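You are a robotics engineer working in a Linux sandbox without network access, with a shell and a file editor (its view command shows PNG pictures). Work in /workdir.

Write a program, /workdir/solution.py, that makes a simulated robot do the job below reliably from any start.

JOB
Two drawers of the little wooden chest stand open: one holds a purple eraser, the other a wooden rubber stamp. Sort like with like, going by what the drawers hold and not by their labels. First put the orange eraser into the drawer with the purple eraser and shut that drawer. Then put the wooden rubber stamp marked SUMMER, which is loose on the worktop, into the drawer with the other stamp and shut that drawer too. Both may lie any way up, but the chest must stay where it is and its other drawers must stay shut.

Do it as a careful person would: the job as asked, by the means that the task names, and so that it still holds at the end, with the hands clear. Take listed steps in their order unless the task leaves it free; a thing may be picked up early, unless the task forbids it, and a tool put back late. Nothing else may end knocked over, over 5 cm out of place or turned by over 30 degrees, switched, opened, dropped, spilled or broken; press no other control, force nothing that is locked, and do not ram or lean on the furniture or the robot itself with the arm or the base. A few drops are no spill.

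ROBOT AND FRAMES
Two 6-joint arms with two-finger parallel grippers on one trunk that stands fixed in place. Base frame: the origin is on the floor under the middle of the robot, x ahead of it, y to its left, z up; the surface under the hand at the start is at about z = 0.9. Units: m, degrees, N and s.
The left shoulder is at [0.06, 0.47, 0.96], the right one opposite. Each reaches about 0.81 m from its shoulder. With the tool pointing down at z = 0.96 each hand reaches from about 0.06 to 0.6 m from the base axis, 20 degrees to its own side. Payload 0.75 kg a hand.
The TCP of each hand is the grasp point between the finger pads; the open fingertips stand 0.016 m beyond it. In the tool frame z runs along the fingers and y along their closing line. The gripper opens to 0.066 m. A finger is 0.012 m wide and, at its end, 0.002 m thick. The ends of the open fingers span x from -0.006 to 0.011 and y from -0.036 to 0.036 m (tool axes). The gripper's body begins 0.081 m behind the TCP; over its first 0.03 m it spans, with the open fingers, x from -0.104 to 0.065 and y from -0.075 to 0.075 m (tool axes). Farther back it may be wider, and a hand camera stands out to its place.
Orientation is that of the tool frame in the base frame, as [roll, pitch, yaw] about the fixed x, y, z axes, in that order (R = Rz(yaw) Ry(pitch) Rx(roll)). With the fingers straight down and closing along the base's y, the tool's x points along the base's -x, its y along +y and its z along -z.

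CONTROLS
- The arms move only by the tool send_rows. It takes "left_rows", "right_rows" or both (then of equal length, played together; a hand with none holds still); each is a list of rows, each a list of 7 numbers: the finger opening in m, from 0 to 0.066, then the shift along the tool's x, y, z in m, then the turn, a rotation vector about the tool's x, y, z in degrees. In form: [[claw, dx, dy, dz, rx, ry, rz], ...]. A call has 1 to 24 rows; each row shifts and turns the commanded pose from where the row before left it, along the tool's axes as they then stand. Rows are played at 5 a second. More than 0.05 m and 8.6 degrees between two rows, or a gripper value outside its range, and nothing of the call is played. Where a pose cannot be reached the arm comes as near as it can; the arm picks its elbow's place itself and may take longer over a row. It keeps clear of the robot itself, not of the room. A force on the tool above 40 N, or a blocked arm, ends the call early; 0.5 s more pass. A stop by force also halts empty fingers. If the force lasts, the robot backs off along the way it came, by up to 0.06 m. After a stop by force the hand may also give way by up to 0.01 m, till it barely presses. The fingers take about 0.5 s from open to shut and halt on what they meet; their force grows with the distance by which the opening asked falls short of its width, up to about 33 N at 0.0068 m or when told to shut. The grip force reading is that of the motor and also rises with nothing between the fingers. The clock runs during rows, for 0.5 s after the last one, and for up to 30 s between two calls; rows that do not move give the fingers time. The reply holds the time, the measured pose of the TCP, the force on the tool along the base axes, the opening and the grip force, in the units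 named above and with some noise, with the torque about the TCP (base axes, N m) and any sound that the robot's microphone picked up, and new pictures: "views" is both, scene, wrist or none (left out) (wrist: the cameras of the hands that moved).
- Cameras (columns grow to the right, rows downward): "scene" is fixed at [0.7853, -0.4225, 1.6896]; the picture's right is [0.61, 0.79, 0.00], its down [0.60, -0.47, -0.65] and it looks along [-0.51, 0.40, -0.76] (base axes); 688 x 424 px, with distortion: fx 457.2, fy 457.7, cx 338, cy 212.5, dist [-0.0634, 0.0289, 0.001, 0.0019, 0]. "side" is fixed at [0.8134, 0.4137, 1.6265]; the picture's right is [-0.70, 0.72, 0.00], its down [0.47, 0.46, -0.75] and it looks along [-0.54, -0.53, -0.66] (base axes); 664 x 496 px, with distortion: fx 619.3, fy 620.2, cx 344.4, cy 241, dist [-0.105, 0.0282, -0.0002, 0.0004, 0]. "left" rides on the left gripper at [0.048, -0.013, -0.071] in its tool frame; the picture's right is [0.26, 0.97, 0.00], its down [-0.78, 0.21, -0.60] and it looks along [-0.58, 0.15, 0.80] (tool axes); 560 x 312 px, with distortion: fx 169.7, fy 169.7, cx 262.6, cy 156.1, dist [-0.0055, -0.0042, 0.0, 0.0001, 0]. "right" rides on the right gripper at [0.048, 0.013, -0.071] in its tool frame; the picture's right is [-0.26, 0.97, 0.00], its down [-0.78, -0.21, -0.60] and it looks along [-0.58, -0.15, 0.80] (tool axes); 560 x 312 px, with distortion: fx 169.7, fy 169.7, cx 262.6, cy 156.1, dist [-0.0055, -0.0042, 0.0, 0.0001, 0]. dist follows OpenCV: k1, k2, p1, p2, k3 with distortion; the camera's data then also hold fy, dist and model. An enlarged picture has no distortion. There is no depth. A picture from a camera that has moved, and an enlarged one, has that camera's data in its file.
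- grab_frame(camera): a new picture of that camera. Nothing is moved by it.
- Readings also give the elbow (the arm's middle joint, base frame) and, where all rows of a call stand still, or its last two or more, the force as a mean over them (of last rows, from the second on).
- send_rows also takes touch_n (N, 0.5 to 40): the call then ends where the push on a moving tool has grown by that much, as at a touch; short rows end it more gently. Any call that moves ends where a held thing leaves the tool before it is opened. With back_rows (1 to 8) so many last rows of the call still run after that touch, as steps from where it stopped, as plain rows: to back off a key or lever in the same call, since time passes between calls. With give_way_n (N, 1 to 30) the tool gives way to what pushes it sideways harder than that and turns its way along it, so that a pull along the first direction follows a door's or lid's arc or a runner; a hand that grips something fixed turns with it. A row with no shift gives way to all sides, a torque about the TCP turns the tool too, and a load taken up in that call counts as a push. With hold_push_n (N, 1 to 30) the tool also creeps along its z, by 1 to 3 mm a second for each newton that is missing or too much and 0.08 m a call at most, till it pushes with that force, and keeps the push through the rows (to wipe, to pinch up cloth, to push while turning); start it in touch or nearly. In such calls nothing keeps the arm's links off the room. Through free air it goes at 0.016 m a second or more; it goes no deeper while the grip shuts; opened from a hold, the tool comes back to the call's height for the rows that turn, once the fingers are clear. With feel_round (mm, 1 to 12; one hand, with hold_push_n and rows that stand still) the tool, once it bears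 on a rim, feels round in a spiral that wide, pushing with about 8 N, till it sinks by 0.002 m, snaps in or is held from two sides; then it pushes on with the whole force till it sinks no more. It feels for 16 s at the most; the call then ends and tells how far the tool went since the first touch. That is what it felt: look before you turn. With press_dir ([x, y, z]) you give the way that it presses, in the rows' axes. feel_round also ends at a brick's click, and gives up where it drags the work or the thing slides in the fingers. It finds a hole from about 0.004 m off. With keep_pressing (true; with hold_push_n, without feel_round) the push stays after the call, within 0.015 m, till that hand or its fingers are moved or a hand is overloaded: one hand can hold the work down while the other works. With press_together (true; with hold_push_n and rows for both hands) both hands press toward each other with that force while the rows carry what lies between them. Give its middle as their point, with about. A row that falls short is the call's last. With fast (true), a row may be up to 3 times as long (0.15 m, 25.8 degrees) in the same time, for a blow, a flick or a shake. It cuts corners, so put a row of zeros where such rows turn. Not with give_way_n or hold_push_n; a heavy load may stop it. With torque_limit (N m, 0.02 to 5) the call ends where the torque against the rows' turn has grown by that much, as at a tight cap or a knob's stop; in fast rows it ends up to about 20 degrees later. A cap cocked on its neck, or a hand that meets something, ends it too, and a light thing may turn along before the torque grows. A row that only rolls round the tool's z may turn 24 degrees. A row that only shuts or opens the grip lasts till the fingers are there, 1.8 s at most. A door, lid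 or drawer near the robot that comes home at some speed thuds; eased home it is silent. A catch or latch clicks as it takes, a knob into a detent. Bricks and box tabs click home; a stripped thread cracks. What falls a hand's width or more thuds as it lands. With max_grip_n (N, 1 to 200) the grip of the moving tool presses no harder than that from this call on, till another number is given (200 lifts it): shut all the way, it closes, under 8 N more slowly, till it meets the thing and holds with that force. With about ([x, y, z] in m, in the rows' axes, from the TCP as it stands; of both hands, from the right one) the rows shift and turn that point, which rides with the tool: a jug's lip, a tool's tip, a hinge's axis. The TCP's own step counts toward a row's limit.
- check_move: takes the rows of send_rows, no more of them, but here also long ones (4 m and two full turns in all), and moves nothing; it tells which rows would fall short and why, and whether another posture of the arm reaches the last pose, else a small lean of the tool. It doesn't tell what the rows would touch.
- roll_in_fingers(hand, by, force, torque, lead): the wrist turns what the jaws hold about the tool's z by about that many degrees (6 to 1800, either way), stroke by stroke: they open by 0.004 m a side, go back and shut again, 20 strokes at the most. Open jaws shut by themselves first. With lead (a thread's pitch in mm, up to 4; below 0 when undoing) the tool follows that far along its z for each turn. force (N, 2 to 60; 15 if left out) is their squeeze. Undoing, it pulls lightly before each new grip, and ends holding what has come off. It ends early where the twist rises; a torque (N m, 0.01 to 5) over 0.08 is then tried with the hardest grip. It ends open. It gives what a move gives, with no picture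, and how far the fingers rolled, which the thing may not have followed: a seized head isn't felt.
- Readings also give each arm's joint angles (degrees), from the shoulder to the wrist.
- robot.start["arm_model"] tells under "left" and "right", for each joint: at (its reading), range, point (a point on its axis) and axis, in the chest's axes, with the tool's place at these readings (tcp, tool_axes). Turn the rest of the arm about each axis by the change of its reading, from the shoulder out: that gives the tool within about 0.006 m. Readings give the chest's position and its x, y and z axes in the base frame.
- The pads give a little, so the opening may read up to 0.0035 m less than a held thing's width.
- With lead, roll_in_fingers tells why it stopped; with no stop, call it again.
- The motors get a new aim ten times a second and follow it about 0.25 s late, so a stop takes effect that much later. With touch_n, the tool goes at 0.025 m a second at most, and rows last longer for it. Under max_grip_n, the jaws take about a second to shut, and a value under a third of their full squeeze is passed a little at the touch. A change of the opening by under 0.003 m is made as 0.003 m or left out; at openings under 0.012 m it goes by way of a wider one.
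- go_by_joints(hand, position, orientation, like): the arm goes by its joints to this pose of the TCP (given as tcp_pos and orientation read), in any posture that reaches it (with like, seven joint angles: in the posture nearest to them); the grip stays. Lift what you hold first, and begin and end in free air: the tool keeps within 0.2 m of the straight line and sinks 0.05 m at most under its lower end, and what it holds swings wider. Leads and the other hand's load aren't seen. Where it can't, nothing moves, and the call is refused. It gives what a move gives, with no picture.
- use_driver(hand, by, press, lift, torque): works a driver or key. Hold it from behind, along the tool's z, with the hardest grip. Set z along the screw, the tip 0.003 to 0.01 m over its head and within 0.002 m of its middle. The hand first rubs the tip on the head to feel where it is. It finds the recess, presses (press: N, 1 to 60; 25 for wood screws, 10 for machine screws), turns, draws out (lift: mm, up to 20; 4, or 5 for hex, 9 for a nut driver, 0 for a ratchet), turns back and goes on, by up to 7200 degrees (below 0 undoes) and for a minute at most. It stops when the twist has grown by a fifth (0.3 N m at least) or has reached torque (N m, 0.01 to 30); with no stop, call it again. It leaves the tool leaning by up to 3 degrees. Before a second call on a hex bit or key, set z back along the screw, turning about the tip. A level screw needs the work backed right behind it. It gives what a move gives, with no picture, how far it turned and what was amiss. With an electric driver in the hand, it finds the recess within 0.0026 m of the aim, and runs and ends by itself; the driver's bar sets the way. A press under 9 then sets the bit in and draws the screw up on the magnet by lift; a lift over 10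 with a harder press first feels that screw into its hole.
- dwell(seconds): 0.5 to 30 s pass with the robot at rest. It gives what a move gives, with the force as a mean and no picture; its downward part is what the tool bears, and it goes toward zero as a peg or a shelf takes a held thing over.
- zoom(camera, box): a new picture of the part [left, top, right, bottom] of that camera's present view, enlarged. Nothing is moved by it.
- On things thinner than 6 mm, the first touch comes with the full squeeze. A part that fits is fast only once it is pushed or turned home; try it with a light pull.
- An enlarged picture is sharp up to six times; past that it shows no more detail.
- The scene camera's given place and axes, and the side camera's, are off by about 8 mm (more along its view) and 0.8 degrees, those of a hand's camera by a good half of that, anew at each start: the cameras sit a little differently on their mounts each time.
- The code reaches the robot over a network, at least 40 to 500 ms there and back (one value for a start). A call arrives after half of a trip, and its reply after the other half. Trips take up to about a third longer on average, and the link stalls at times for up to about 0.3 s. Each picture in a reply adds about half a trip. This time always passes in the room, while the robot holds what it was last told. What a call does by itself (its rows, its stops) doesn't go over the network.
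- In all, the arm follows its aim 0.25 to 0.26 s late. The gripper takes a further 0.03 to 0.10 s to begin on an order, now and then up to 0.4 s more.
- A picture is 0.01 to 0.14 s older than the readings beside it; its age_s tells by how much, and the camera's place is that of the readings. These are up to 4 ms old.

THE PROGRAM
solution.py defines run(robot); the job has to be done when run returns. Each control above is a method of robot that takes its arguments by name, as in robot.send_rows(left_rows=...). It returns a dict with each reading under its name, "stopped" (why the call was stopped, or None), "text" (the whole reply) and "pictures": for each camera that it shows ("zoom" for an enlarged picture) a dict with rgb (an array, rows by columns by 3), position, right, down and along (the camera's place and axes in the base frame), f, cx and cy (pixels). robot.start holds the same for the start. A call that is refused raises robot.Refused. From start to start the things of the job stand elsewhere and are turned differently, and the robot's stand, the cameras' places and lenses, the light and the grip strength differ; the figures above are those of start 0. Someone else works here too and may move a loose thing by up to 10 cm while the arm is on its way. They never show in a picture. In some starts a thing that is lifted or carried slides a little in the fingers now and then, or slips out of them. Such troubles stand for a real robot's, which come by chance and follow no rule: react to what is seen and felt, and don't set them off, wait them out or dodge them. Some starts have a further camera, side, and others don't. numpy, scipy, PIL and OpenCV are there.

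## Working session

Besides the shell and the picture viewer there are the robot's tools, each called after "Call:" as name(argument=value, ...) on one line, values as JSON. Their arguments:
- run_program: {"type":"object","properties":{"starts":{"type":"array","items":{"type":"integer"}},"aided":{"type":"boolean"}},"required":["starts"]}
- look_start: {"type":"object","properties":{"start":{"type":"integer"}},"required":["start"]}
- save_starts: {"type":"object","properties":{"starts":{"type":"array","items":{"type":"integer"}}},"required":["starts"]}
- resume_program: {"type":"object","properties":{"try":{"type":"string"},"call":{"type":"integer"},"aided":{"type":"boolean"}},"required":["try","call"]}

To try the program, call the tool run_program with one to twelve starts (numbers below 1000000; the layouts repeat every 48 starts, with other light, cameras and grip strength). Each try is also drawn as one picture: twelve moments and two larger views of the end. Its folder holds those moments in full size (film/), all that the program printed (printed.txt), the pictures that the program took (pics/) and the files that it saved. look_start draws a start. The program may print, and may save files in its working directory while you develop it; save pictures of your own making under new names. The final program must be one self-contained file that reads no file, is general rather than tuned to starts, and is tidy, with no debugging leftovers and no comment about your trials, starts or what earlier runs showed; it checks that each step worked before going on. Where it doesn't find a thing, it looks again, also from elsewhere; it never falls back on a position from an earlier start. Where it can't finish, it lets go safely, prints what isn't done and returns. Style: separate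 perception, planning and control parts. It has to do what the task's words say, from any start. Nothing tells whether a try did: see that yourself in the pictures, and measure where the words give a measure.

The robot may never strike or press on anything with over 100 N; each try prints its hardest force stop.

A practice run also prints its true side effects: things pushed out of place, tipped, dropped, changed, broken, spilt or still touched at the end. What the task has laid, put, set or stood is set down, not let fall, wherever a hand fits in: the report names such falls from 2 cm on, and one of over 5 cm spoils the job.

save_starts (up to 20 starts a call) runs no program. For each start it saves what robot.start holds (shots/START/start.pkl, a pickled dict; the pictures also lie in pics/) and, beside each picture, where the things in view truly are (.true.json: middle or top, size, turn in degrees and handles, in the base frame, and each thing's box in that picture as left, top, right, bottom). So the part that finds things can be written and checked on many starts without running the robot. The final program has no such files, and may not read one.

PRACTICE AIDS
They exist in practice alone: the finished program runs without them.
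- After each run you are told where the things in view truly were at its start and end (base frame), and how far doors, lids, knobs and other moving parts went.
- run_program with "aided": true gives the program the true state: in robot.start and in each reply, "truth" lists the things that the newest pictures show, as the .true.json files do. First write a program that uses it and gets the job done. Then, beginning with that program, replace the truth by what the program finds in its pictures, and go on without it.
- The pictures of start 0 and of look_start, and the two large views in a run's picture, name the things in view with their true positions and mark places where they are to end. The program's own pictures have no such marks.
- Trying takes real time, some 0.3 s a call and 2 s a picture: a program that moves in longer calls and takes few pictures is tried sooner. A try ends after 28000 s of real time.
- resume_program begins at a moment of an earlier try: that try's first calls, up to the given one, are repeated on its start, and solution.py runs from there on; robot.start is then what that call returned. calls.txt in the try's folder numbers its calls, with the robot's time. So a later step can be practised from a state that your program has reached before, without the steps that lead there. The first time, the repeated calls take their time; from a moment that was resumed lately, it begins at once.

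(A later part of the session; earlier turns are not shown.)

```bash
cd /workdir && cat parts/60*.py parts/70*.py
```

```text
# =============================================================================
# Control
# =============================================================================

class Arm:
    """Moves one arm by its joints, making up for their friction."""

    ROW_SHIFT, ROW_TURN, ROWS = 0.045, 8 * DEG, 24
    COMPLIANCE = 2.6 * MM                              # up or sideways, for each newton and each metre of reach

    def __init__(self, robot, hand):
        self.robot, self.hand = robot, hand
        self.nominal = Kinematics(robot.start, hand)   # as the robot reckons
        self.kinematics = Kinematics(robot.start, hand)  # as the pictures show
        self.side = np.sign(self.nominal.shoulder[1])
        # Each joint's reading less its aim, after it has risen and after it has fallen.
        self.lag = np.array([[-0.3, -1.5, -0.3, -0.3, -0.3, -0.3], [0.3, 0.6, 0.4, 0.3, 0.3, 0.3]]) * DEG
        self.opening = Gripper.OPEN
        self.note(robot.start)
        self.aim = self.joints

    def note(self, reply):
        self.reply = reply
        angles = Rotation.from_euler("xyz", reply[self.hand + "_orientation"], degrees=True)
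        self.joints = self.nominal.inverse(pose(reply[self.hand + "_tcp_pos"], angles.as_matrix()))
        self.width = reply[self.hand + "_grip_width"]

    @property
    def tool(self):
        return self.kinematics.forward(self.joints)

    def steps(self, start, end, shift_limit, turn_limit):
        """Equal steps of the joints from start to end, none longer than the limits."""
        poses = self.nominal.forward(np.linspace(start, end, 9))
        longest = np.max([gap(a, b) for a, b in zip(poses, poses[1:])], axis=0) * 8
        count = int(max(longest[0] / shift_limit, longest[1] / turn_limit)) + 1
        return list(np.linspace(start, end, count + 1)[1:])

    def play(self, aims, rest):
        """Sends the rows that take the motors through these aims and then rest."""
        path = [self.aim]
        for aim in aims:
            path += self.steps(path[-1], aim, self.ROW_SHIFT, self.ROW_TURN)
        path += [path[-1]] * rest
        poses = self.nominal.forward(np.array(path))
        moves = inverse(poses[:-1]) @ poses[1:]
        rows = np.c_[np.full(len(moves), self.opening), moves[:, :3, 3], log_rotation(moves[:, :3, :3]) / DEG]
        for k in range(0, len(rows), self.ROWS):
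            self.note(self.robot.send_rows(**{self.hand + "_rows": rows[k:k + self.ROWS].tolist()}))
            self.aim = path[min(k + self.ROWS, len(rows))]
            if self.reply["stopped"] or np.abs(self.joints - self.aim).max() > 8 * DEG:
                self.aim = self.joints
                raise Setback(f"the {self.hand} arm was stopped ({self.reply['stopped']})")

    def reset_aim(self):
        """Makes the commanded pose known, by commanding the present one outright. Only in free air."""
        position, orientation = (self.reply[self.hand + name] for name in ("_tcp_pos", "_orientation"))
        self.aim = self.joints
        try:
            self.note(self.robot.go_by_joints(hand=self.hand, position=position, orientation=orientation))
        except self.robot.Refused as refusal:
            print(f"The {self.hand} arm keeps its aim: {refusal}")

    def follow(self, path, step=0.03):
        """Goes through these joint positions in rows of this length, leading each joint by its lag."""
        at, aims, sense = self.joints, [self.aim], np.zeros(6)
        for goal in path:
            moving = np.abs(goal - at) > 0.06 * DEG
            sense = np.where(moving, np.sign(goal - at), sense)
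            lag = np.where(sense > 0, self.lag[0], self.lag[1])
            aims += [np.where(moving, q - lag, aims[-1]) for q in self.steps(at, goal, step, step / 0.03 * 7 * DEG)]
            at = np.where(moving, goal, at)
        self.play(aims[1:], 1)
        for lag, way in zip(self.lag, (1, -1)):
            lag += np.where(sense == way, 0.5 * (self.joints - self.aim - lag), 0)

    def line(self, tool, step=0.01):
        """Goes to a pose in a straight line."""
        start = self.tool
        count = int(gap(start, tool)[0] / 0.012) + 1
        joints = self.kinematics.inverse(np.array([blend(start, tool, (k + 1) / count) for k in range(count)]))
        if self.kinematics.room(joints).min() < -6:
            raise Setback(f"the {self.hand} arm can't reach")
        self.follow(joints, step)

    def push(self, start, end, force, step):
        """Goes from one pose to another while bearing on something with about this force."""
        reach = (end[:3, 3] - self.nominal.shoulder) * [1, 1, 0]
        give = pose(self.COMPLIANCE * np.linalg.norm(reach) * (force - unit(reach) * (unit(reach) @ force)))
        first, last = (self.kinematics.inverse(give @ tool) for tool in (start, end))
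        lag = np.where(last > first, self.lag[0], self.lag[1])
        self.play(self.steps(self.aim, first - lag, 3 * step, 2 * DEG) + self.steps(first - lag, last - lag, step, 2 * DEG), 2)

    def miss(self, tool):
        """How far the fingertips are from where this pose has them, with height counting less."""
        error = carry(self.tool, Gripper.TIP[None]) - carry(tool, Gripper.TIP[None])
        return np.linalg.norm(error * [1, 1, 0.6])

    def settle(self, tool, within):
        for _ in range(5):
            if self.miss(tool) < within:
                break
            self.line(tool)

    def grip(self, opening):
        self.opening = opening
        self.play([], 4)


# =============================================================================
# The job
# =============================================================================

class Hold:
    """A thing in a hand. held is its pose in the tool frame, and taken what that was at first."""

    def __init__(self, arm, thing, frame):
        self.arm, self.thing = arm, thing
        self.held = self.taken = inverse(arm.tool) @ frame
        self.roll, self.half = thing.upright(frame)

    @property
    def grip(self):
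        """The tool's pose in the frame of the thing as it lay upright."""
        return inverse(self.held @ self.roll)

    @property
    def frame(self):
        return self.arm.tool @ self.held

    def is_gripped(self):
        return -5 * MM < self.arm.width - 2 * self.half[1] < 4 * MM


class Job:
    WORKTOP = (0.15, 0.72)
    TRIES = 12

    def __init__(self, robot):
        self.arms = {hand: Arm(robot, hand) for hand in HANDS}
        self.cameras = {hand: HandCamera(robot, arm) for hand, arm in self.arms.items()}
        self.fixed = [FixedCamera(robot, name) for name in robot.start["pictures"] if name not in HANDS]
        self.chest = None
        self.residents = {}                            # what lay in the drawers: its column, its pose in the chest's frame
        self.places = {}                               # the pose of each loose thing that is known to lie somewhere
        self.hold = None
        self.active = None                             # the arm that isn't parked
        self.way_back = []                             # poses that lead it out of a tight place, the last one first

    # ---- moving ----

    def room(self, without=None):
        things = [(thing, self.chest.frame @ local) for thing, (_, local) in self.residents.items()]
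        return Room(self.chest, things + [(thing, frame) for thing, frame in self.places.items() if thing is not without])

    def travel(self, arm, tool, without=None):
        """Takes an arm through free air, after parking the other one."""
        if self.active not in (None, arm):
            self.park()
        load = np.zeros((0, 3))
        if self.hold:
            load = carry(self.hold.held, box_frame_points(self.hold.thing.box(), 8 * MM))
        route = plan_route(arm.kinematics, self.room(without), arm.joints, arm.kinematics.inverse(tool),
                           max(arm.opening, arm.width), load)
        if route is None:
            raise Setback("no free way was found")
        self.active = arm
        arm.follow(route, 0.02 if self.hold else 0.035)

    def park(self):
        if self.active:
            self.travel(self.active, pose(self.active.nominal.shoulder + [0.2, 0, 0.2]) @ turn("y", -10) @ DOWN)
            self.active = None

    def enter(self, arm, tool, step=0.01):
        """Goes straight into a tight place, and remembers the way back."""
        self.way_back.append(arm.tool)
        arm.line(tool, step)

    def withdraw(self):
        while self.way_back:
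            self.active.line(self.way_back.pop())

    def point_at(self, target, distance, lean, azimuth, arms=None):
        """Brings a hand's camera to look at a place; gives the camera."""
        plans = {arm: plan_look(arm.kinematics, self.room(), target, distance, lean, azimuth)
                 for arm in arms or self.arms.values()}
        arm = max(plans, key=lambda arm: plans[arm][0] + 2 * (arm is self.active))
        if plans[arm][0] < -20:
            raise Setback("no hand can look there")
        arm.opening = Gripper.OPEN
        self.travel(arm, plans[arm][1])
        return self.cameras[arm.hand]

    def persist(self, step, *arguments):
        """Tries a step till it works, getting clear after each setback."""
        for attempt in range(self.TRIES):
            try:
                if attempt:
                    self.recover()
                return step(attempt, *arguments)
            except Setback as setback:
                print(f"Trying again: {setback}.")
                reason = setback
        raise Failure(reason)

    def recover(self):
        if self.hold and not self.hold.is_gripped():
            self.hold = None
        if self.active:
            self.withdraw()
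            self.active.reset_aim()

    # ---- looking ----

    def prepare(self, arm):
        """Finds the hand's camera on its mount, with the fingers held up against the room's far side."""
        self.active = arm
        arm.reset_aim()
        for azimuth in (-20, 0, -35, 20):
            arm.opening = Gripper.OPEN
            self.travel(arm, shift(0.45, 0.33 * arm.side, 1.2) @ turn("z", azimuth * arm.side) @ turn("y", -65) @ DOWN)
            if self.cameras[arm.hand].find_mount():
                break
        self.park()

    def viewpoints(self):
        """Cameras to search with, one after the other: the one at hand, the fixed ones, then the hands' from elsewhere."""
        if self.active:
            yield self.cameras[self.active.hand]
        self.park()
        yield from self.fixed
        places = [((0.42, y, TABLE_Z), 0.27, 20, 0) for y in (0.1, -0.2, 0.4, -0.55, 0.7)]
        if self.chest:
            before = carry(self.chest.frame, [(-0.06, 0, 0)])[0]
            places = [(before, 0.2, 45, azimuth) for azimuth in (0, 50, -50)] + places
        for place in places:
            try:
                yield self.point_at(*place)
            except Setback:
                self.recover()

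    def survey(self):
        for camera in self.viewpoints():
            self.chest = find_chest(camera)
            if self.chest:
                break
        else:
            raise Failure("the chest wasn't found")
        self.persist(self.inspect)

    def inspect(self, attempt):
        """Sees how far the drawers stand out and what they hold."""
        middle = carry(self.chest.frame, [(-0.03, Chest.COLUMNS[np.argsort(self.chest.out)[1:]].mean(), 0.08)])[0]
        camera = self.point_at(middle, 0.15, (35, 28, 45)[attempt % 3], (0, 25, -25, 0)[attempt % 4])
        view = camera.look(self.chest.corners(0.02))
        if not register(camera, view, self.chest):
            raise Setback("the chest doesn't show well")
        outs = [drawer_out(view, self.chest, column) for column in range(3)]
        self.chest.out = [old if new is None else new for old, new in zip(self.chest.out, outs)]
        view = camera.look(np.concatenate([self.chest.corners(0.01, k) for k in np.argsort(self.chest.out)[1:]]))
        register(camera, view, self.chest)
        residents = find_residents(camera, view, self.chest)
        if not residents:
            raise Setback("what the drawers hold doesn't show well")
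        self.residents = {thing: (column, inverse(self.chest.frame) @ frame) for thing, (column, frame) in residents.items()}

    def locate(self, thing):
        """Searches the worktop for a thing: about the chest first, then all over."""
        for reach in (0.45, 0.9):
            for camera in self.viewpoints():
                register(camera, camera.look(self.chest.corners(0.04)), self.chest)
                area = (self.WORKTOP, self.chest.frame[1, 3] + np.array([-reach, reach]))
                frame = find_thing(camera, camera.look(), thing, self.chest, area, TABLE_Z)
                if frame is not None:
                    return frame
        raise Failure(f"the {thing.name} wasn't found")

    def sight(self, camera, thing, loose):
        """Looks again at a thing from close by, and at the chest if that is near."""
        frame = self.places.pop(thing)
        if Room(self.chest).distance(frame[None], thing.corners)[0] < 50:
            register(camera, camera.look(self.chest.corners(0.02)), self.chest)
        view = camera.look(carry(frame, box_corners(thing.box(0.02 + 2 * loose * MM))))
        frame = fit_thing(camera, view, thing, self.chest, [frame], ((0.3, 0.3, loose), (loose, loose, 0.3)))
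        if frame is None:
            raise Setback(f"the {thing.name} isn't where it was")
        self.places[thing] = frame

    def check_grip(self):
        if not self.hold.is_gripped():
            raise Setback(f"the {self.hold.thing.name} isn't in the hand")

    def look_past_hold(self, points):
        """Corrects the holding arm by the chest's edges about these points; tells whether they were found."""
        camera = self.cameras[self.hold.arm.hand]
        view = camera.look(points)
        return register(camera, view, self.chest, view.behind(self.hold.frame, [self.hold.thing.box(2 * MM)]))

    def watch_hold(self):
        """Looks at the held thing; gives how far it has slid in the fingers, or None if it doesn't show well."""
        self.check_grip()
        hold, camera = self.hold, self.cameras[self.hold.arm.hand]
        view = camera.look(carry(hold.frame, box_corners(hold.thing.box(0.015))))
        held = find_held(camera, view, hold.thing, [hold.held, hold.taken], view.behind(self.chest.frame, self.chest.solids()))
        if held is None:
            return None
        slid = np.linalg.norm(carry(held, hold.thing.corners) - carry(hold.held, hold.thing.corners), axis=1).max()
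        hold.held = held
        return slid

    # ---- picking and putting ----

    def berth(self, resident, half):
        column, local = self.residents[resident]
        return Berth(self.chest, column, carry(local, resident.corners), half)

    def plan_pick(self, thing, resident, may_stage):
        """The arm, the grasp and its row for the next move of a thing; and where to set it down first, if at all."""
        roll, half = thing.upright(self.places[thing])
        frame, room, grasp, berth = self.places[thing] @ roll, self.room(thing), Grasp(half), self.berth(resident, half)

        def best(plan):
            return max(((*plan(arm), arm) for arm in self.arms.values()), key=lambda result: result[0])

        score, row, arm = best(lambda arm: plan_stowing(arm.kinematics, room, grasp, berth, frame))
        if score < 2.5 and (may_stage or score < -3):
            ideal, last_row, last_arm = best(lambda arm: plan_stowing(arm.kinematics, room, grasp, berth, None))
            if ideal > score + 0.8:
                def staging(arm):
                    def more(x, frames):
                        grips = grasp.tools(x)
                        taking = grasp.either_way(arm.kinematics, room, np.broadcast_to(frame, grips.shape), grips)[0]
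                        again = grasp.either_way(last_arm.kinematics, room, frames, grasp.tools(last_row[None]))[0]
                        return taking + again - grasp.cost(x)
                    return plan_staging(arm.kinematics, room, self.chest, grasp, grasp.tools, grasp.bounds, more)

                value, spot, staging_row, staging_arm = best(staging)
                if value > min(score - ideal, -3):
                    return staging_arm, grasp, staging_row, spot
        if score < -3:
            raise Failure(f"no hand can take the {thing.name} to its drawer")
        return arm, grasp, row, None

    def pick(self, thing, arm, grasp, row):
        camera, roll, room = self.cameras[arm.hand], thing.upright(self.places[thing])[0], self.room(thing)
        grip = grasp.tools(row[None])
        planned, flip = grasp.either_way(arm.kinematics, room, (self.places[thing] @ roll)[None], grip)

        def tool():
            frame = self.places[thing] @ roll @ flip
            if grasp.on_level(arm.kinematics, room, frame, frame @ grip)[0] < planned[0] - 3:
                raise Setback(f"the {thing.name} lies otherwise than it seemed to")
            return (frame @ grip)[0]

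        arm.opening = grasp.opening
        self.travel(arm, backed(tool(), grasp.STAND_OFF))
        self.sight(camera, thing, 8)
        self.enter(arm, backed(tool(), 0.028), 0.015)
        arm.settle(backed(tool(), 0.028), 2 * MM)
        self.sight(camera, thing, 2)
        self.enter(arm, tool(), 0.006)
        arm.settle(tool(), 1.5 * MM)
        arm.grip(0)
        hold = Hold(arm, thing, self.places.pop(thing))
        hold.roll = roll @ flip[0]
        if not hold.is_gripped():
            arm.grip(grasp.opening)
            raise Setback(f"the fingers missed the {thing.name}")
        self.hold = hold
        clearances, ways = grasp.ways_out(room, (hold.frame @ hold.roll)[None], arm.tool[None])
        drawn_out = shift(z=3 * MM) @ pose(0.06 * ways[np.argmax(np.minimum(clearances[:, 0], [9, 8])), 0]) @ arm.tool
        self.way_back = [drawn_out, blend(shift(z=3 * MM) @ arm.tool, drawn_out, 0.1)]
        self.withdraw()

    def let_go(self, opening):
        hold, self.hold = self.hold, None
        hold.arm.grip(opening)
        self.places[hold.thing] = hold.frame
        self.withdraw()

    def set_down(self, spot=None):
        """Sets the held thing down on the free worktop."""
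        hold, arm, grasp = self.hold, self.hold.arm, Grasp(self.hold.half)
        if spot is None:
            spot = plan_staging(arm.kinematics, self.room(), self.chest, grasp, lambda x: hold.grip, [], lambda x, f: 0)[1]
        self.travel(arm, backed(spot @ hold.grip, 0.05))
        self.watch_hold()
        self.look_past_hold(None)
        tool = shift(z=2.5 * MM) @ spot @ hold.grip
        self.enter(arm, tool, 0.006)
        arm.settle(tool, 2 * MM)
        self.let_go(grasp.opening)

    def put_in(self, resident):
        """Lowers the held thing into the resident's drawer, looking at every stage, and lets go."""
        hold, arm, column = self.hold, self.hold.arm, self.residents[resident][0]
        berth = self.berth(resident, hold.half)
        if self.watch_hold() is None:
            print(f"The {hold.thing.name} doesn't show well in the hand.")
        score, row = plan_release(arm.kinematics, self.room(), berth, hold.grip)
        if score < -2:
            self.set_down()
            raise Setback(f"the {hold.thing.name} sat badly in the hand")
        frame = berth.poses(row[None])
        rise, drawer = berth.rise(frame)[0], self.chest.corners(0.025, column)

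        def tool(share):
            return shift(z=share * rise) @ self.chest.frame @ frame[0] @ hold.grip

        self.travel(arm, shift(-0.08) @ tool(1.15))
        self.check_grip()
        self.look_past_hold(drawer)
        for share in (1.1, 0.85):
            self.enter(arm, tool(share), 0.01)
            if (self.watch_hold() or 0) > 3 * MM:
                raise Setback(f"the {hold.thing.name} slid in the fingers")
            if not self.look_past_hold(drawer):
                raise Setback("the drawer doesn't show well")
        arm.settle(tool(0.85), 1.1 * MM)
        for share in (0.4, 0):
            self.enter(arm, tool(share), 0.005)
            self.check_grip()
            self.look_past_hold(drawer)
            arm.settle(tool(share), 1.3 * MM)
            if arm.miss(tool(share)) > 4 * MM:
                raise Setback("the hand didn't come to its place in the drawer")
        self.way_back = [shift(z=rise) @ arm.tool]
        self.let_go(berth.release)

    def lies_in_drawer(self, thing, resident):
        """Looks whether a thing that was let go in the resident's drawer lies in it, below the rim."""
        column, frame = self.residents[resident][0], self.places.pop(thing)
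        flat = shift(*frame[:2, 3], TABLE_Z + Chest.FLOOR) @ turn("z", heading(frame))
        guesses = [shift(z=-7 * MM) @ frame] + [flat @ shift(z=thing.upright(rest)[1][2]) @ rest for rest in thing.rests]
        middle = self.chest.corners(0, column).mean(0)
        for lean, azimuth in ((20, 0), (25, 40), (25, -40)):
            camera = self.point_at(middle, 0.12, lean, azimuth)
            view = camera.look(self.chest.corners(0.025, column))
            if register(camera, view, self.chest):
                frame = fit_thing(camera, view, thing, self.chest, guesses, ((8, 8, 8), (4, 4, 3)), in_drawer=True)
                if frame is not None:
                    self.places[thing] = frame
                    return carry(inverse(self.chest.frame) @ frame, thing.corners)[:, 2].max() < Chest.CEILING - MM
        return False

    def stow(self, attempt, thing, resident):
        for round_ in range(3):
            if not self.hold:
                if thing not in self.places:
                    self.places[thing] = self.locate(thing)
                arm, grasp, row, spot = self.plan_pick(thing, resident, may_stage=round_ == 0)
                self.pick(thing, arm, grasp, row)
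                if spot is not None:
                    self.set_down(spot)
                    continue
            self.put_in(resident)
            if self.lies_in_drawer(thing, resident):
                return
            break
        raise Setback(f"the {thing.name} isn't in its drawer")

    # ---- shutting ----

    def measure_drawer(self, column):
        """Looks how far a drawer stands out."""
        front = carry(self.chest.frame, [(-self.chest.out[column], Chest.COLUMNS[column], Chest.KNOB_Z)])[0]
        for lean, azimuth in ((25, 0), (35, 30), (35, -30)):
            camera = self.point_at(front, 0.09, lean, azimuth)
            if follow_chest(camera, camera.look(self.chest.corners(0.02)), self.chest, column):
                view = camera.look(self.chest.corners(0.01, column))
                follow_chest(camera, view, self.chest, column)
                out = drawer_out(view, self.chest, column)
                if out is not None:
                    self.chest.out[column] = out
                    return out
        raise Setback("the drawer's front doesn't show well")

    def take_knob(self, column):
        """Grips a drawer's knob; gives the arm."""
        plans = {arm: plan_push(arm.kinematics, self.chest, column, Chest.KNOB_OPENING) for arm in self.arms.values()}
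        arm = max(plans, key=lambda arm: plans[arm][0] + 0.5 * (arm is self.active))
        if plans[arm][0] < -3:
            raise Failure("no hand can take the drawer's knob")
        camera, grip = self.cameras[arm.hand], shift(-self.chest.out[column]) @ plans[arm][1]
        arm.opening = Chest.KNOB_OPENING
        self.travel(arm, backed(self.chest.frame @ grip, 0.04))
        if not register(camera, camera.look(self.chest.corners(0.02)), self.chest):
            raise Setback("the chest doesn't show well")
        self.enter(arm, self.chest.frame @ grip)
        arm.settle(self.chest.frame @ grip, 1.5 * MM)
        arm.grip(0)
        if abs(arm.width - 2 * Chest.KNOB_RADIUS) > 4 * MM:
            arm.grip(Chest.KNOB_OPENING)
            raise Setback("the fingers missed the knob")
        return arm

    def push_home(self, arm, column, moment):
        """Pushes a drawer home by its gripped knob, in strokes. The chest is light, so the hand bears down on it,
        with a moment about its front edge that is too small to tip it."""
        start, out, lead = self.chest.frame, self.chest.out[column], 0
        home = shift(out) @ inverse(start) @ arm.tool
        watchers = [camera for camera in self.fixed if register(camera, camera.look(self.chest.corners(0.03)), self.chest)]
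        watcher = (watchers + [self.cameras[arm.hand]])[0]

        def tool(out):
            return self.chest.frame @ shift(-out) @ home

        def force(ahead, down):
            return self.chest.frame[:3, :3] @ [ahead, 0, -down]

        for _ in range(12):
            goal = max(out - 0.02, 6 * MM) if out > 9 * MM else -1.5 * MM
            down = min(moment / (out + 0.013), 12)
            arm.push(tool(out - lead), tool(goal - lead), force(3.5, down), 4 * MM if goal > 0 else 0.6 * MM)
            follow_chest(watcher, watcher.look(self.chest.corners(0.03)), self.chest, column)
            out = self.chest.out[column] = max(home[0, 3] - (inverse(self.chest.frame) @ arm.tool)[0, 3], 0)
            slid = (inverse(start) @ self.chest.frame)[0, 3]
            if slid > 8 * MM:
                arm.push(tool(out), tool(out + slid), force(-2, 0), 2 * MM)
                raise Setback("the chest slid with the drawer")
            if goal < 0 and out < 1 * MM:
                break
            lead = np.clip(lead + out - goal, -4 * MM, 4 * MM)
        arm.push(tool(out - lead - 0.5 * MM), tool(out - lead - 0.6 * MM), force(2, 0), 1 * MM)

    def shut(self, attempt, column):
        if attempt == 0 or self.measure_drawer(column) > Chest.SHUT:
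            arm = self.take_knob(column)
            try:
                self.push_home(arm, column, min(0.5 + 0.1 * attempt, 0.8))
            finally:
                arm.grip(Chest.KNOB_OPENING)
                self.way_back = [backed(arm.tool, 0.04)]
            self.withdraw()
            if self.measure_drawer(column) > Chest.SHUT:
                raise Setback("the drawer isn't shut")

    # ---- the whole ----

    def run(self):
        steps = [(ORANGE_ERASER, PURPLE_ERASER), (LOOSE_STAMP, OTHER_STAMP)]
        left = [text for thing, resident in steps
                for text in (f"put the {thing.name} with the {resident.name}", f"shut the {resident.name}'s drawer")]
        try:
            for arm in self.arms.values():
                self.prepare(arm)
            self.survey()
            for thing, resident in steps:
                self.persist(self.stow, thing, resident)
                print("Done:", left.pop(0))
                del self.places[thing]
                self.persist(self.shut, self.residents.pop(resident)[0])
                print("Done:", left.pop(0))
        except (Failure, Setback) as failure:
            print(f"Giving up, as {failure}. Not done: {'; '.join(left)}.")
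        self.persist(self.finish)

    def finish(self, attempt):
        self.recover()
        if self.hold:
            self.set_down()
        self.park()


def run(robot):
    Job(robot).run()
```

```bash
cd /workdir && cat parts/30*.py parts/35*.py
```

```text
# =============================================================================
# Perception: fitting a shape's edges to a picture
# =============================================================================

class View:
    """An undistorted picture and the pose that its camera is believed to have."""

    BINS = 24                                          # directions of an edge, from dark to bright

    def __init__(self, picture, frame=None):
        self.rgb = np.asarray(picture["rgb"], np.float32)
        self.f, self.centre = picture["f"], np.array([picture["cx"], picture["cy"]]) - 0.5
        self.size = np.array(self.rgb.shape[1::-1])
        self.frame = camera_frame(picture) if frame is None else frame
        self.blocked = np.zeros(self.rgb.shape[:2], np.uint8)
        light = 16 * np.sqrt(self.rgb.mean(2))
        warmth = np.clip(128 + 1.2 * (self.rgb[..., 0] - self.rgb[..., 2]) - 100, 0, 255)
        self.channels = cv2.GaussianBlur(np.dstack([light, warmth]), (0, 0), 0.7)
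        self._lines = None

    def pixels(self, points):
        """Where points given in the camera's frame show."""
        return self.centre + self.f * points[..., :2] / np.maximum(points[..., 2:], 1e-3)

    def project(self, points):
        return self.pixels(carry(inverse(self.frame), points))

    def rays(self, pixels):
        """The lines of sight through pixels, in the camera's frame."""
        flat = (np.asarray(pixels, float) - self.centre) / self.f
        return np.concatenate([flat, np.ones_like(flat[..., :1])], -1)

    def on_level(self, pixels, z):
        """Where the lines of sight through pixels meet the height z."""
        rays = self.rays(pixels) @ self.frame[:3, :3].T
        return self.frame[:3, 3] + rays * (z - self.frame[2, 3]) / np.minimum(rays[..., 2:], -1e-6)

    def index(self, pixels):
        whole = np.clip(np.rint(pixels), 0, self.size - 1).astype(int)
        return whole[..., 1], whole[..., 0]

    def free(self, pixels, border=3):
        inside = np.all((pixels >= border) & (pixels < self.size - border), -1)
        return inside & (self.blocked[self.index(pixels)] == 0)

    def outline(self, points):
        """The convex outline of points given in the camera's frame."""
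        pixels = np.clip(self.pixels(np.c_[points[:, :2], np.maximum(points[:, 2], 5 * MM)]), -2e4, 2e4)
        return cv2.convexHull(np.rint(pixels).astype(np.int32))

    def block(self, points, margin):
        """Leaves out what lies behind the hull of these points (camera's frame), and a margin round it."""
        hull = self.outline(points)
        cv2.fillConvexPoly(self.blocked, hull, 1)
        cv2.polylines(self.blocked, [hull], True, 1, max(1, int(2 * margin * self.f)))

    def behind(self, frame, boxes):
        """A test of points in the camera's frame: whether these boxes, given in a frame, hide them."""
        local = inverse(frame) @ self.frame
        return lambda points: ray_depth(local[:3, 3], carry(local, points) - local[:3, 3], boxes) < 1

    def likeness(self, colour):
        """How much each pixel looks like "wood", "orange" or "purple", from 0 to 1."""
        red, green, blue = np.moveaxis(cv2.GaussianBlur(self.rgb, (0, 0), 0.6), 2, 0)
        warmth, hue = (red - blue) / (red + blue + 10), (green - blue) / np.maximum(red - blue, 1)
        if colour == "wood":
            return (ramp(warmth, 0.04, 0.1) * ramp(warmth, 0.55, 0.42) * ramp(red, 60, 100)
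                    * ramp(hue, 0.25, 0.4) * ramp(hue, 1.3, 1.1))
        if colour == "orange":
            glare = ramp(red, 235, 253)
            return (ramp(warmth + 0.18 * glare, 0.26, 0.4) * ramp(red, 70, 110)
                    * ramp(hue, 0.1, 0.2) * ramp(hue - 0.1 * glare, 0.68, 0.55))
        return (ramp((blue - green) / (blue + green + 10), 0.06, 0.16) * ramp(blue, 15, 30)
                * ramp((red - green) / (red + green + 10), 0, 0.08) * ramp(warmth, 0.3, 0.2))

    def lines(self):
        """The straight edges, as (normal, offset); and by direction and pixel the nearest one and its distance."""
        if self._lines is None:
            detector = cv2.createLineSegmentDetector()
            found = [detector.detect(np.clip(c, 0, 255).astype(np.uint8))[0] for c in np.moveaxis(self.channels, 2, 0)]
            ends = np.concatenate([np.zeros((0, 2, 2))] + [s.reshape(-1, 2, 2) for s in found if s is not None])
            ends = ends[np.linalg.norm(ends[:, 1] - ends[:, 0], axis=1) > 9]
            along = unit(ends[:, 1] - ends[:, 0])
            normals = np.c_[along[:, 1], -along[:, 0]]
            angles = np.arctan2(normals[:, 1], normals[:, 0])
            nearest = np.zeros((self.BINS,) + self.blocked.shape, np.int16)
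            distance = np.full(nearest.shape, 1e3, np.float32)
            for k in range(self.BINS):
                drawn = np.zeros(self.blocked.shape, np.int32)
                for i in np.flatnonzero(np.cos(angles - 2 * np.pi * k / self.BINS) > np.cos(15 * DEG)):
                    cv2.line(drawn, *(tuple(int(round(v)) for v in end) for end in ends[i]), int(i) + 1)
                drawn[self.blocked > 0] = 0
                if drawn.any():
                    distance[k], labels = cv2.distanceTransformWithLabels(
                        (drawn == 0).astype(np.uint8), cv2.DIST_L2, 5, labelType=cv2.DIST_LABEL_PIXEL)
                    nearest[k] = drawn[drawn > 0][labels - 1]
            lines = np.r_[[[1.0, 0, 0]], np.c_[normals, (normals * ends[:, 0]).sum(1)]]
            self._lines = lines, nearest, distance
        return self._lines


def camera_frame(picture):
    axes = np.column_stack([picture["right"], picture["down"], picture["along"]])
    return pose(picture["position"], Rotation.from_matrix(axes).as_matrix())


class Fit:
    """A shape's pose in a camera's frame, and how well the picture bears it out."""

    def __init__(self, frame, share=0.0, count=0, spread=None, surprise=np.inf):
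        self.frame = frame
        self.share, self.count = share, count          # of the edge points in view, those that were found
        self.spread = np.eye(6) if spread is None else spread
        self.surprise = surprise                       # how far it lies from the guess, in spreads

    def doubt(self, point):
        """The largest spread of a point given in the camera's frame."""
        lever = np.c_[np.cross(np.eye(3), point).T, np.eye(3)]
        return np.sqrt(np.linalg.eigvalsh(lever @ self.spread @ lever.T)[-1])


class Fitter:
    """Finds a shape's pose in the camera's frame near a guess, within the given freedom.

    hidden tells which points something else hides. On a dark ground, the shape is the bright side of its outline.
    """

    def __init__(self, view, shape, guess, ways, hidden=None, dark_ground=True):
        self.view, self.shape, self.guess, self.hidden, self.dark_ground = view, shape, guess, hidden, dark_ground
        self.pivot = guess[:3, 3]
        ways = np.r_[ways[:3], ways[3:] + np.cross(ways[:3].T, self.pivot).T]
        self.ways = np.linalg.cholesky(ways @ ways.T + 1e-12 * np.eye(6))

    def frames(self, x):
        twist = x @ self.ways.T
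        return pose(self.pivot + twist[..., 3:], exp_rotation(twist[..., :3]) @ self.guess[:3, :3])

    def samples(self, frame):
        """The edge points in view, their normals in the picture (toward the bright side), and if that side is known."""
        view, shape = self.view, self.shape
        eye = inverse(frame)[:3, 3]
        points, tangents, lit = shape.seen_from(eye)
        seen = carry(frame, points)
        pixels = view.pixels(seen)
        keep = (seen[:, 2] > 0.02) & view.free(pixels)
        if self.hidden is not None:
            keep &= ~self.hidden(seen)
        points, pixels = points[keep], pixels[keep]
        along = unit(view.pixels(carry(frame, points + MM * tangents[keep])) - pixels)
        normals = np.c_[-along[:, 1], along[:, 0]]
        side = ((view.pixels(carry(frame, points + MM * lit[keep])) - pixels) * normals).sum(1)
        known = np.abs(side) > 1e-3
        solid = [np.isfinite(ray_depth(eye, view.rays(pixels + s * normals) @ frame[:3, :3], shape.boxes))
                 for s in (1.5, -1.5)]
        rim = solid[0] != solid[1]
        side = np.where(rim, np.where(solid[0], 1, -1), np.where(side < 0, -1, 1))
        return points, normals * side[:, None], np.where(rim, self.dark_ground, known)

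    def step(self, x, seen, normals, errors, weights):
        """One Gauss-Newton step for each start x; also gives the information matrix."""
        flat = np.concatenate([normals, -(normals * seen[..., :2]).sum(-1, keepdims=True) / seen[..., 2:]], -1)
        by_point = self.view.f * flat / seen[..., 2:]
        lever = seen - self.frames(x)[..., None, :3, 3]
        slope = np.concatenate([np.cross(lever, by_point), by_point], -1) @ self.ways
        weighted = np.swapaxes(slope * weights[..., None], -1, -2)
        information = weighted @ slope + np.eye(6)
        return x - np.linalg.solve(information, weighted @ errors[..., None] + x[..., None])[..., 0], information

    def search(self, starts, keep=4):
        """Pulls many random starts onto the picture's straight edges; gives the best distinct results."""
        view = self.view
        points, normals, known = self.samples(self.guess)
        if len(points) < 8:
            return []
        rng = np.random.default_rng(0)
        chosen = rng.permutation(len(points))[:160]
        points, normals, known = points[chosen], normals[chosen], known[chosen]
        bins = np.rint(np.arctan2(normals[:, 1], normals[:, 0]) / (2 * np.pi) * view.BINS).astype(int) % view.BINS
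        other = np.where(known, bins, (bins + view.BINS // 2) % view.BINS)
        lines, nearest, distance = view.lines()
        x = rng.normal(size=(starts, 6)) * np.linspace(0, 1.5, starts)[:, None]
        for reach in (12, 9, 7, 5, 4, 3, 2.5, 2, 1.5, 1.5):
            seen = carry(self.frames(x), points)
            seen[..., 2] = np.maximum(seen[..., 2], 0.01)
            pixels = view.pixels(seen)
            row, column = view.index(pixels)
            best = np.where(distance[bins, row, column] <= distance[other, row, column], bins, other)
            line = lines[nearest[best, row, column]]
            errors = (line[..., :2] * pixels).sum(-1) - line[..., 2]
            misses = np.maximum(np.abs(errors), distance[best, row, column] - 1)
            weights = view.free(pixels) / (1 + (misses / reach) ** 2) ** 2
            x = self.step(x, seen, line[..., :2], errors, weights / reach ** 2 * 2)[0]
        results = []
        for k in np.argsort(0.002 * (x ** 2).sum(1) - weights.mean(1)):
            if all(np.abs(pixels[k] - pixels[j]).mean() > 1.0 for j in results):
                results.append(k)
                if len(results) == keep:
                    break
        return x[results]

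    def edges_near(self, pixels, normals, known, reach):
        """For each point, how far along its normal the picture's edge lies, and whether there is one."""
        offsets = np.arange(-reach - 1, reach + 1.01, 0.5)
        along = np.c_[-normals[:, 1], normals[:, 0]]
        profile = 0
        for aside in (-2, -1, 0, 1, 2):
            at = ((pixels + aside * along)[:, None] + offsets[:, None] * normals[:, None]).astype(np.float32)
            profile = profile + cv2.remap(self.view.channels, at[..., 0], at[..., 1], cv2.INTER_LINEAR) / 5
        rise = profile[:, 2:] - profile[:, :-2]
        rise = np.where(known[:, None, None], rise, np.abs(rise)).max(-1)
        before, middle, after = rise[:, :-2], rise[:, 1:-1], rise[:, 2:]
        peaks = np.where((middle >= before) & (middle > after), middle, 0)
        k = (peaks / (1 + (offsets[2:-2] / reach) ** 2)).argmax(1)
        a, b, c = (np.take_along_axis(v, k[:, None], 1)[:, 0] for v in (before, middle, after))
        strong = np.take_along_axis(peaks, k[:, None], 1)[:, 0] > 3.0
        return offsets[2:-2][k] + 0.25 * (a - c) / np.minimum(a - 2 * b + c, -1e-6) * strong, strong

    def refine(self, x, reaches=(3, 2.5, 2, 2)):
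        """Fits the edges to a fraction of a pixel, starting from x."""
        for reach in reaches:
            frame = self.frames(x)
            points, normals, known = self.samples(frame)
            if len(points) < 8:
                return Fit(frame)
            pixels = self.view.pixels(carry(frame, points))
            offsets, strong = self.edges_near(pixels, normals, known, reach)
            goals = (pixels * normals).sum(1) + offsets
            for _ in range(3):
                seen = carry(self.frames(x), points)
                errors = (self.view.pixels(seen) * normals).sum(1) - goals
                weights = strong / (1 + (errors / (0.4 * reach)) ** 2) ** 2
                x, information = self.step(x, seen, normals, errors, weights)
        frame = self.frames(x)
        ways = np.r_[self.ways[:3], self.ways[3:] - np.cross(self.ways[:3].T, frame[:3, 3]).T]
        return Fit(frame, weights.mean(), weights.sum(), ways @ np.linalg.inv(information) @ ways.T, np.linalg.norm(x))

    def best(self, starts=200):
        fits = [self.refine(x) for x in [np.zeros(6), *self.search(starts)]]
        return max(fits, key=lambda fit: fit.share - 0.002 * fit.surprise ** 2)


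# =============================================================================
# Perception: cameras that learn where they truly are
# =============================================================================

class Camera:
    """A camera with a believed pose (frame), the covariance of its error (spread) and that error's twists."""

    def __init__(self, robot, name):
        self.robot, self.name, self.lens = robot, name, robot.start["pictures"][name]

    def zoom(self, box):
        return self.robot.zoom(camera=self.name, box=[int(round(v)) for v in box])["pictures"]["zoom"]

    def look(self, points=None):
        """A new picture: the whole view, or the part that shows these points."""
        size = np.array(self.lens["rgb"].shape[1::-1])
        centre = half = size / 2
        if points is not None:
            seen = carry(inverse(self.frame), points)
            pixels = [self.lens["cx"], self.lens["cy"]] + self.lens["f"] * seen[:, :2] / np.maximum(seen[:, 2:], 0.02)
            low, high = np.clip([pixels.min(0), pixels.max(0)], 0, size)
            half = size / 2 * np.clip(((high - low) / size).max(), 1 / 6, 1)
            centre = np.clip((low + high) / 2, half, size - half)
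        return View(self.zoom([*(centre - half), *(centre + half)]), self.frame)

    def fitter(self, view, shape, frame, loose, **options):
        """A fitter for a shape near this pose, which may be off in the loose ways (see freedom)."""
        ways = np.c_[self.twists() @ np.linalg.cholesky(self.spread), freedom(pose(frame[:3, 3]), *loose)]
        into_view = inverse(self.frame)
        return Fitter(view, shape, into_view @ frame, twist_map(into_view) @ ways, **options)

    def learn(self, view, fit, frame, loose):
        """Shares out what a fit shows between the camera's error and the shape's pose; gives that pose."""
        count = len(self.spread)
        prior, total = block_diag(self.spread, np.eye(6)), np.zeros(count + 6)
        for _ in range(4):
            slope = np.c_[-self.twists(), freedom(pose(frame[:3, 3]), *loose)]
            gain = prior @ slope.T @ np.linalg.inv(slope @ prior @ slope.T)
            change = gain @ (twist_between(frame, self.frame @ fit.frame) + slope @ total) - total
            self.adjust(change[:count])
            frame, total = twisted(frame, slope[:, count:] @ change[count:]), total + change
        left = gain @ twist_map(self.frame)
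        self.spread = (prior - gain @ slope @ prior + left @ fit.spread @ left.T)[:count, :count] + self.DRIFT
        view.frame = self.frame
        return frame


class FixedCamera(Camera):
    DRIFT = np.diag([0.05 * DEG] * 3 + [0.5 * MM] * 3) ** 2

    def __init__(self, robot, name):
        super().__init__(robot, name)
        self.frame = camera_frame(self.lens)
        self.spread = np.diag([0.8 * DEG] * 3 + [8 * MM, 8 * MM, 14 * MM]) ** 2

    def twists(self):
        return twist_map(self.frame)

    def adjust(self, change):
        self.frame = twisted(self.frame, self.twists() @ change)


class HandCamera(Camera):
    """Its error is that of the arm's readings, which changes with the posture."""

    DRIFT = np.diag([0.15 * DEG] * 6 + [0.4 * MM] * 3) ** 2
    FLEX = np.diag([0.6, 1, 1.2, 1.2, 1.5, 1.5, 0, 0, 0]) ** 2 * DEG ** 2      # for each radian of travel

    def __init__(self, robot, arm):
        super().__init__(robot, arm.hand)
        self.arm, self.last_joints = arm, arm.joints
        self.mount = inverse(arm.tool) @ camera_frame(self.lens)
        self.spread = np.diag([1.2 * DEG] + [2.2 * DEG] * 5 + [6 * MM, 6 * MM, 2 * MM]) ** 2

    @property
    def frame(self):
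        return self.arm.tool @ self.mount

    def twists(self):
        return self.arm.kinematics.twists(self.arm.joints)

    def adjust(self, change):
        self.arm.kinematics.error += change

    def look(self, points=None):
        self.spread = self.spread + self.FLEX * min(np.linalg.norm(self.arm.joints - self.last_joints), 1.5) ** 2
        self.last_joints = self.arm.joints
        view = super().look(points)
        for hull in Gripper.hulls(self.arm.width):
            view.block(carry(inverse(self.mount), hull), 0.012)
        return view

    def find_mount(self):
        """Finds its place on the hand from the outline of the open fingers; tells whether that worked."""
        width, height = self.lens["rgb"].shape[1::-1]
        left, top = self.lens["cx"] - width / 4, self.lens["cy"] - height * 0.28
        picture = self.zoom([left, top, left + width / 2, top + height / 2])
        light = picture["rgb"].mean(2, keepdims=True)
        stencil = np.clip(100 + 10 * (light - 0.42 * np.percentile(light, 70)), 30, 200).repeat(3, 2)
        shape, ways = Gripper.outline(self.arm.width), freedom(np.eye(4), [0.7] * 3, [7] * 3)
        rough = Fitter(View(dict(picture, rgb=stencil)), shape, inverse(self.mount), ways).best(400)
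        fit = Fitter(View(picture), shape, rough.frame, ways).refine(np.zeros(6))
        if fit.share > 0.7:
            self.mount = inverse(fit.frame)
        return fit.share > 0.7
```

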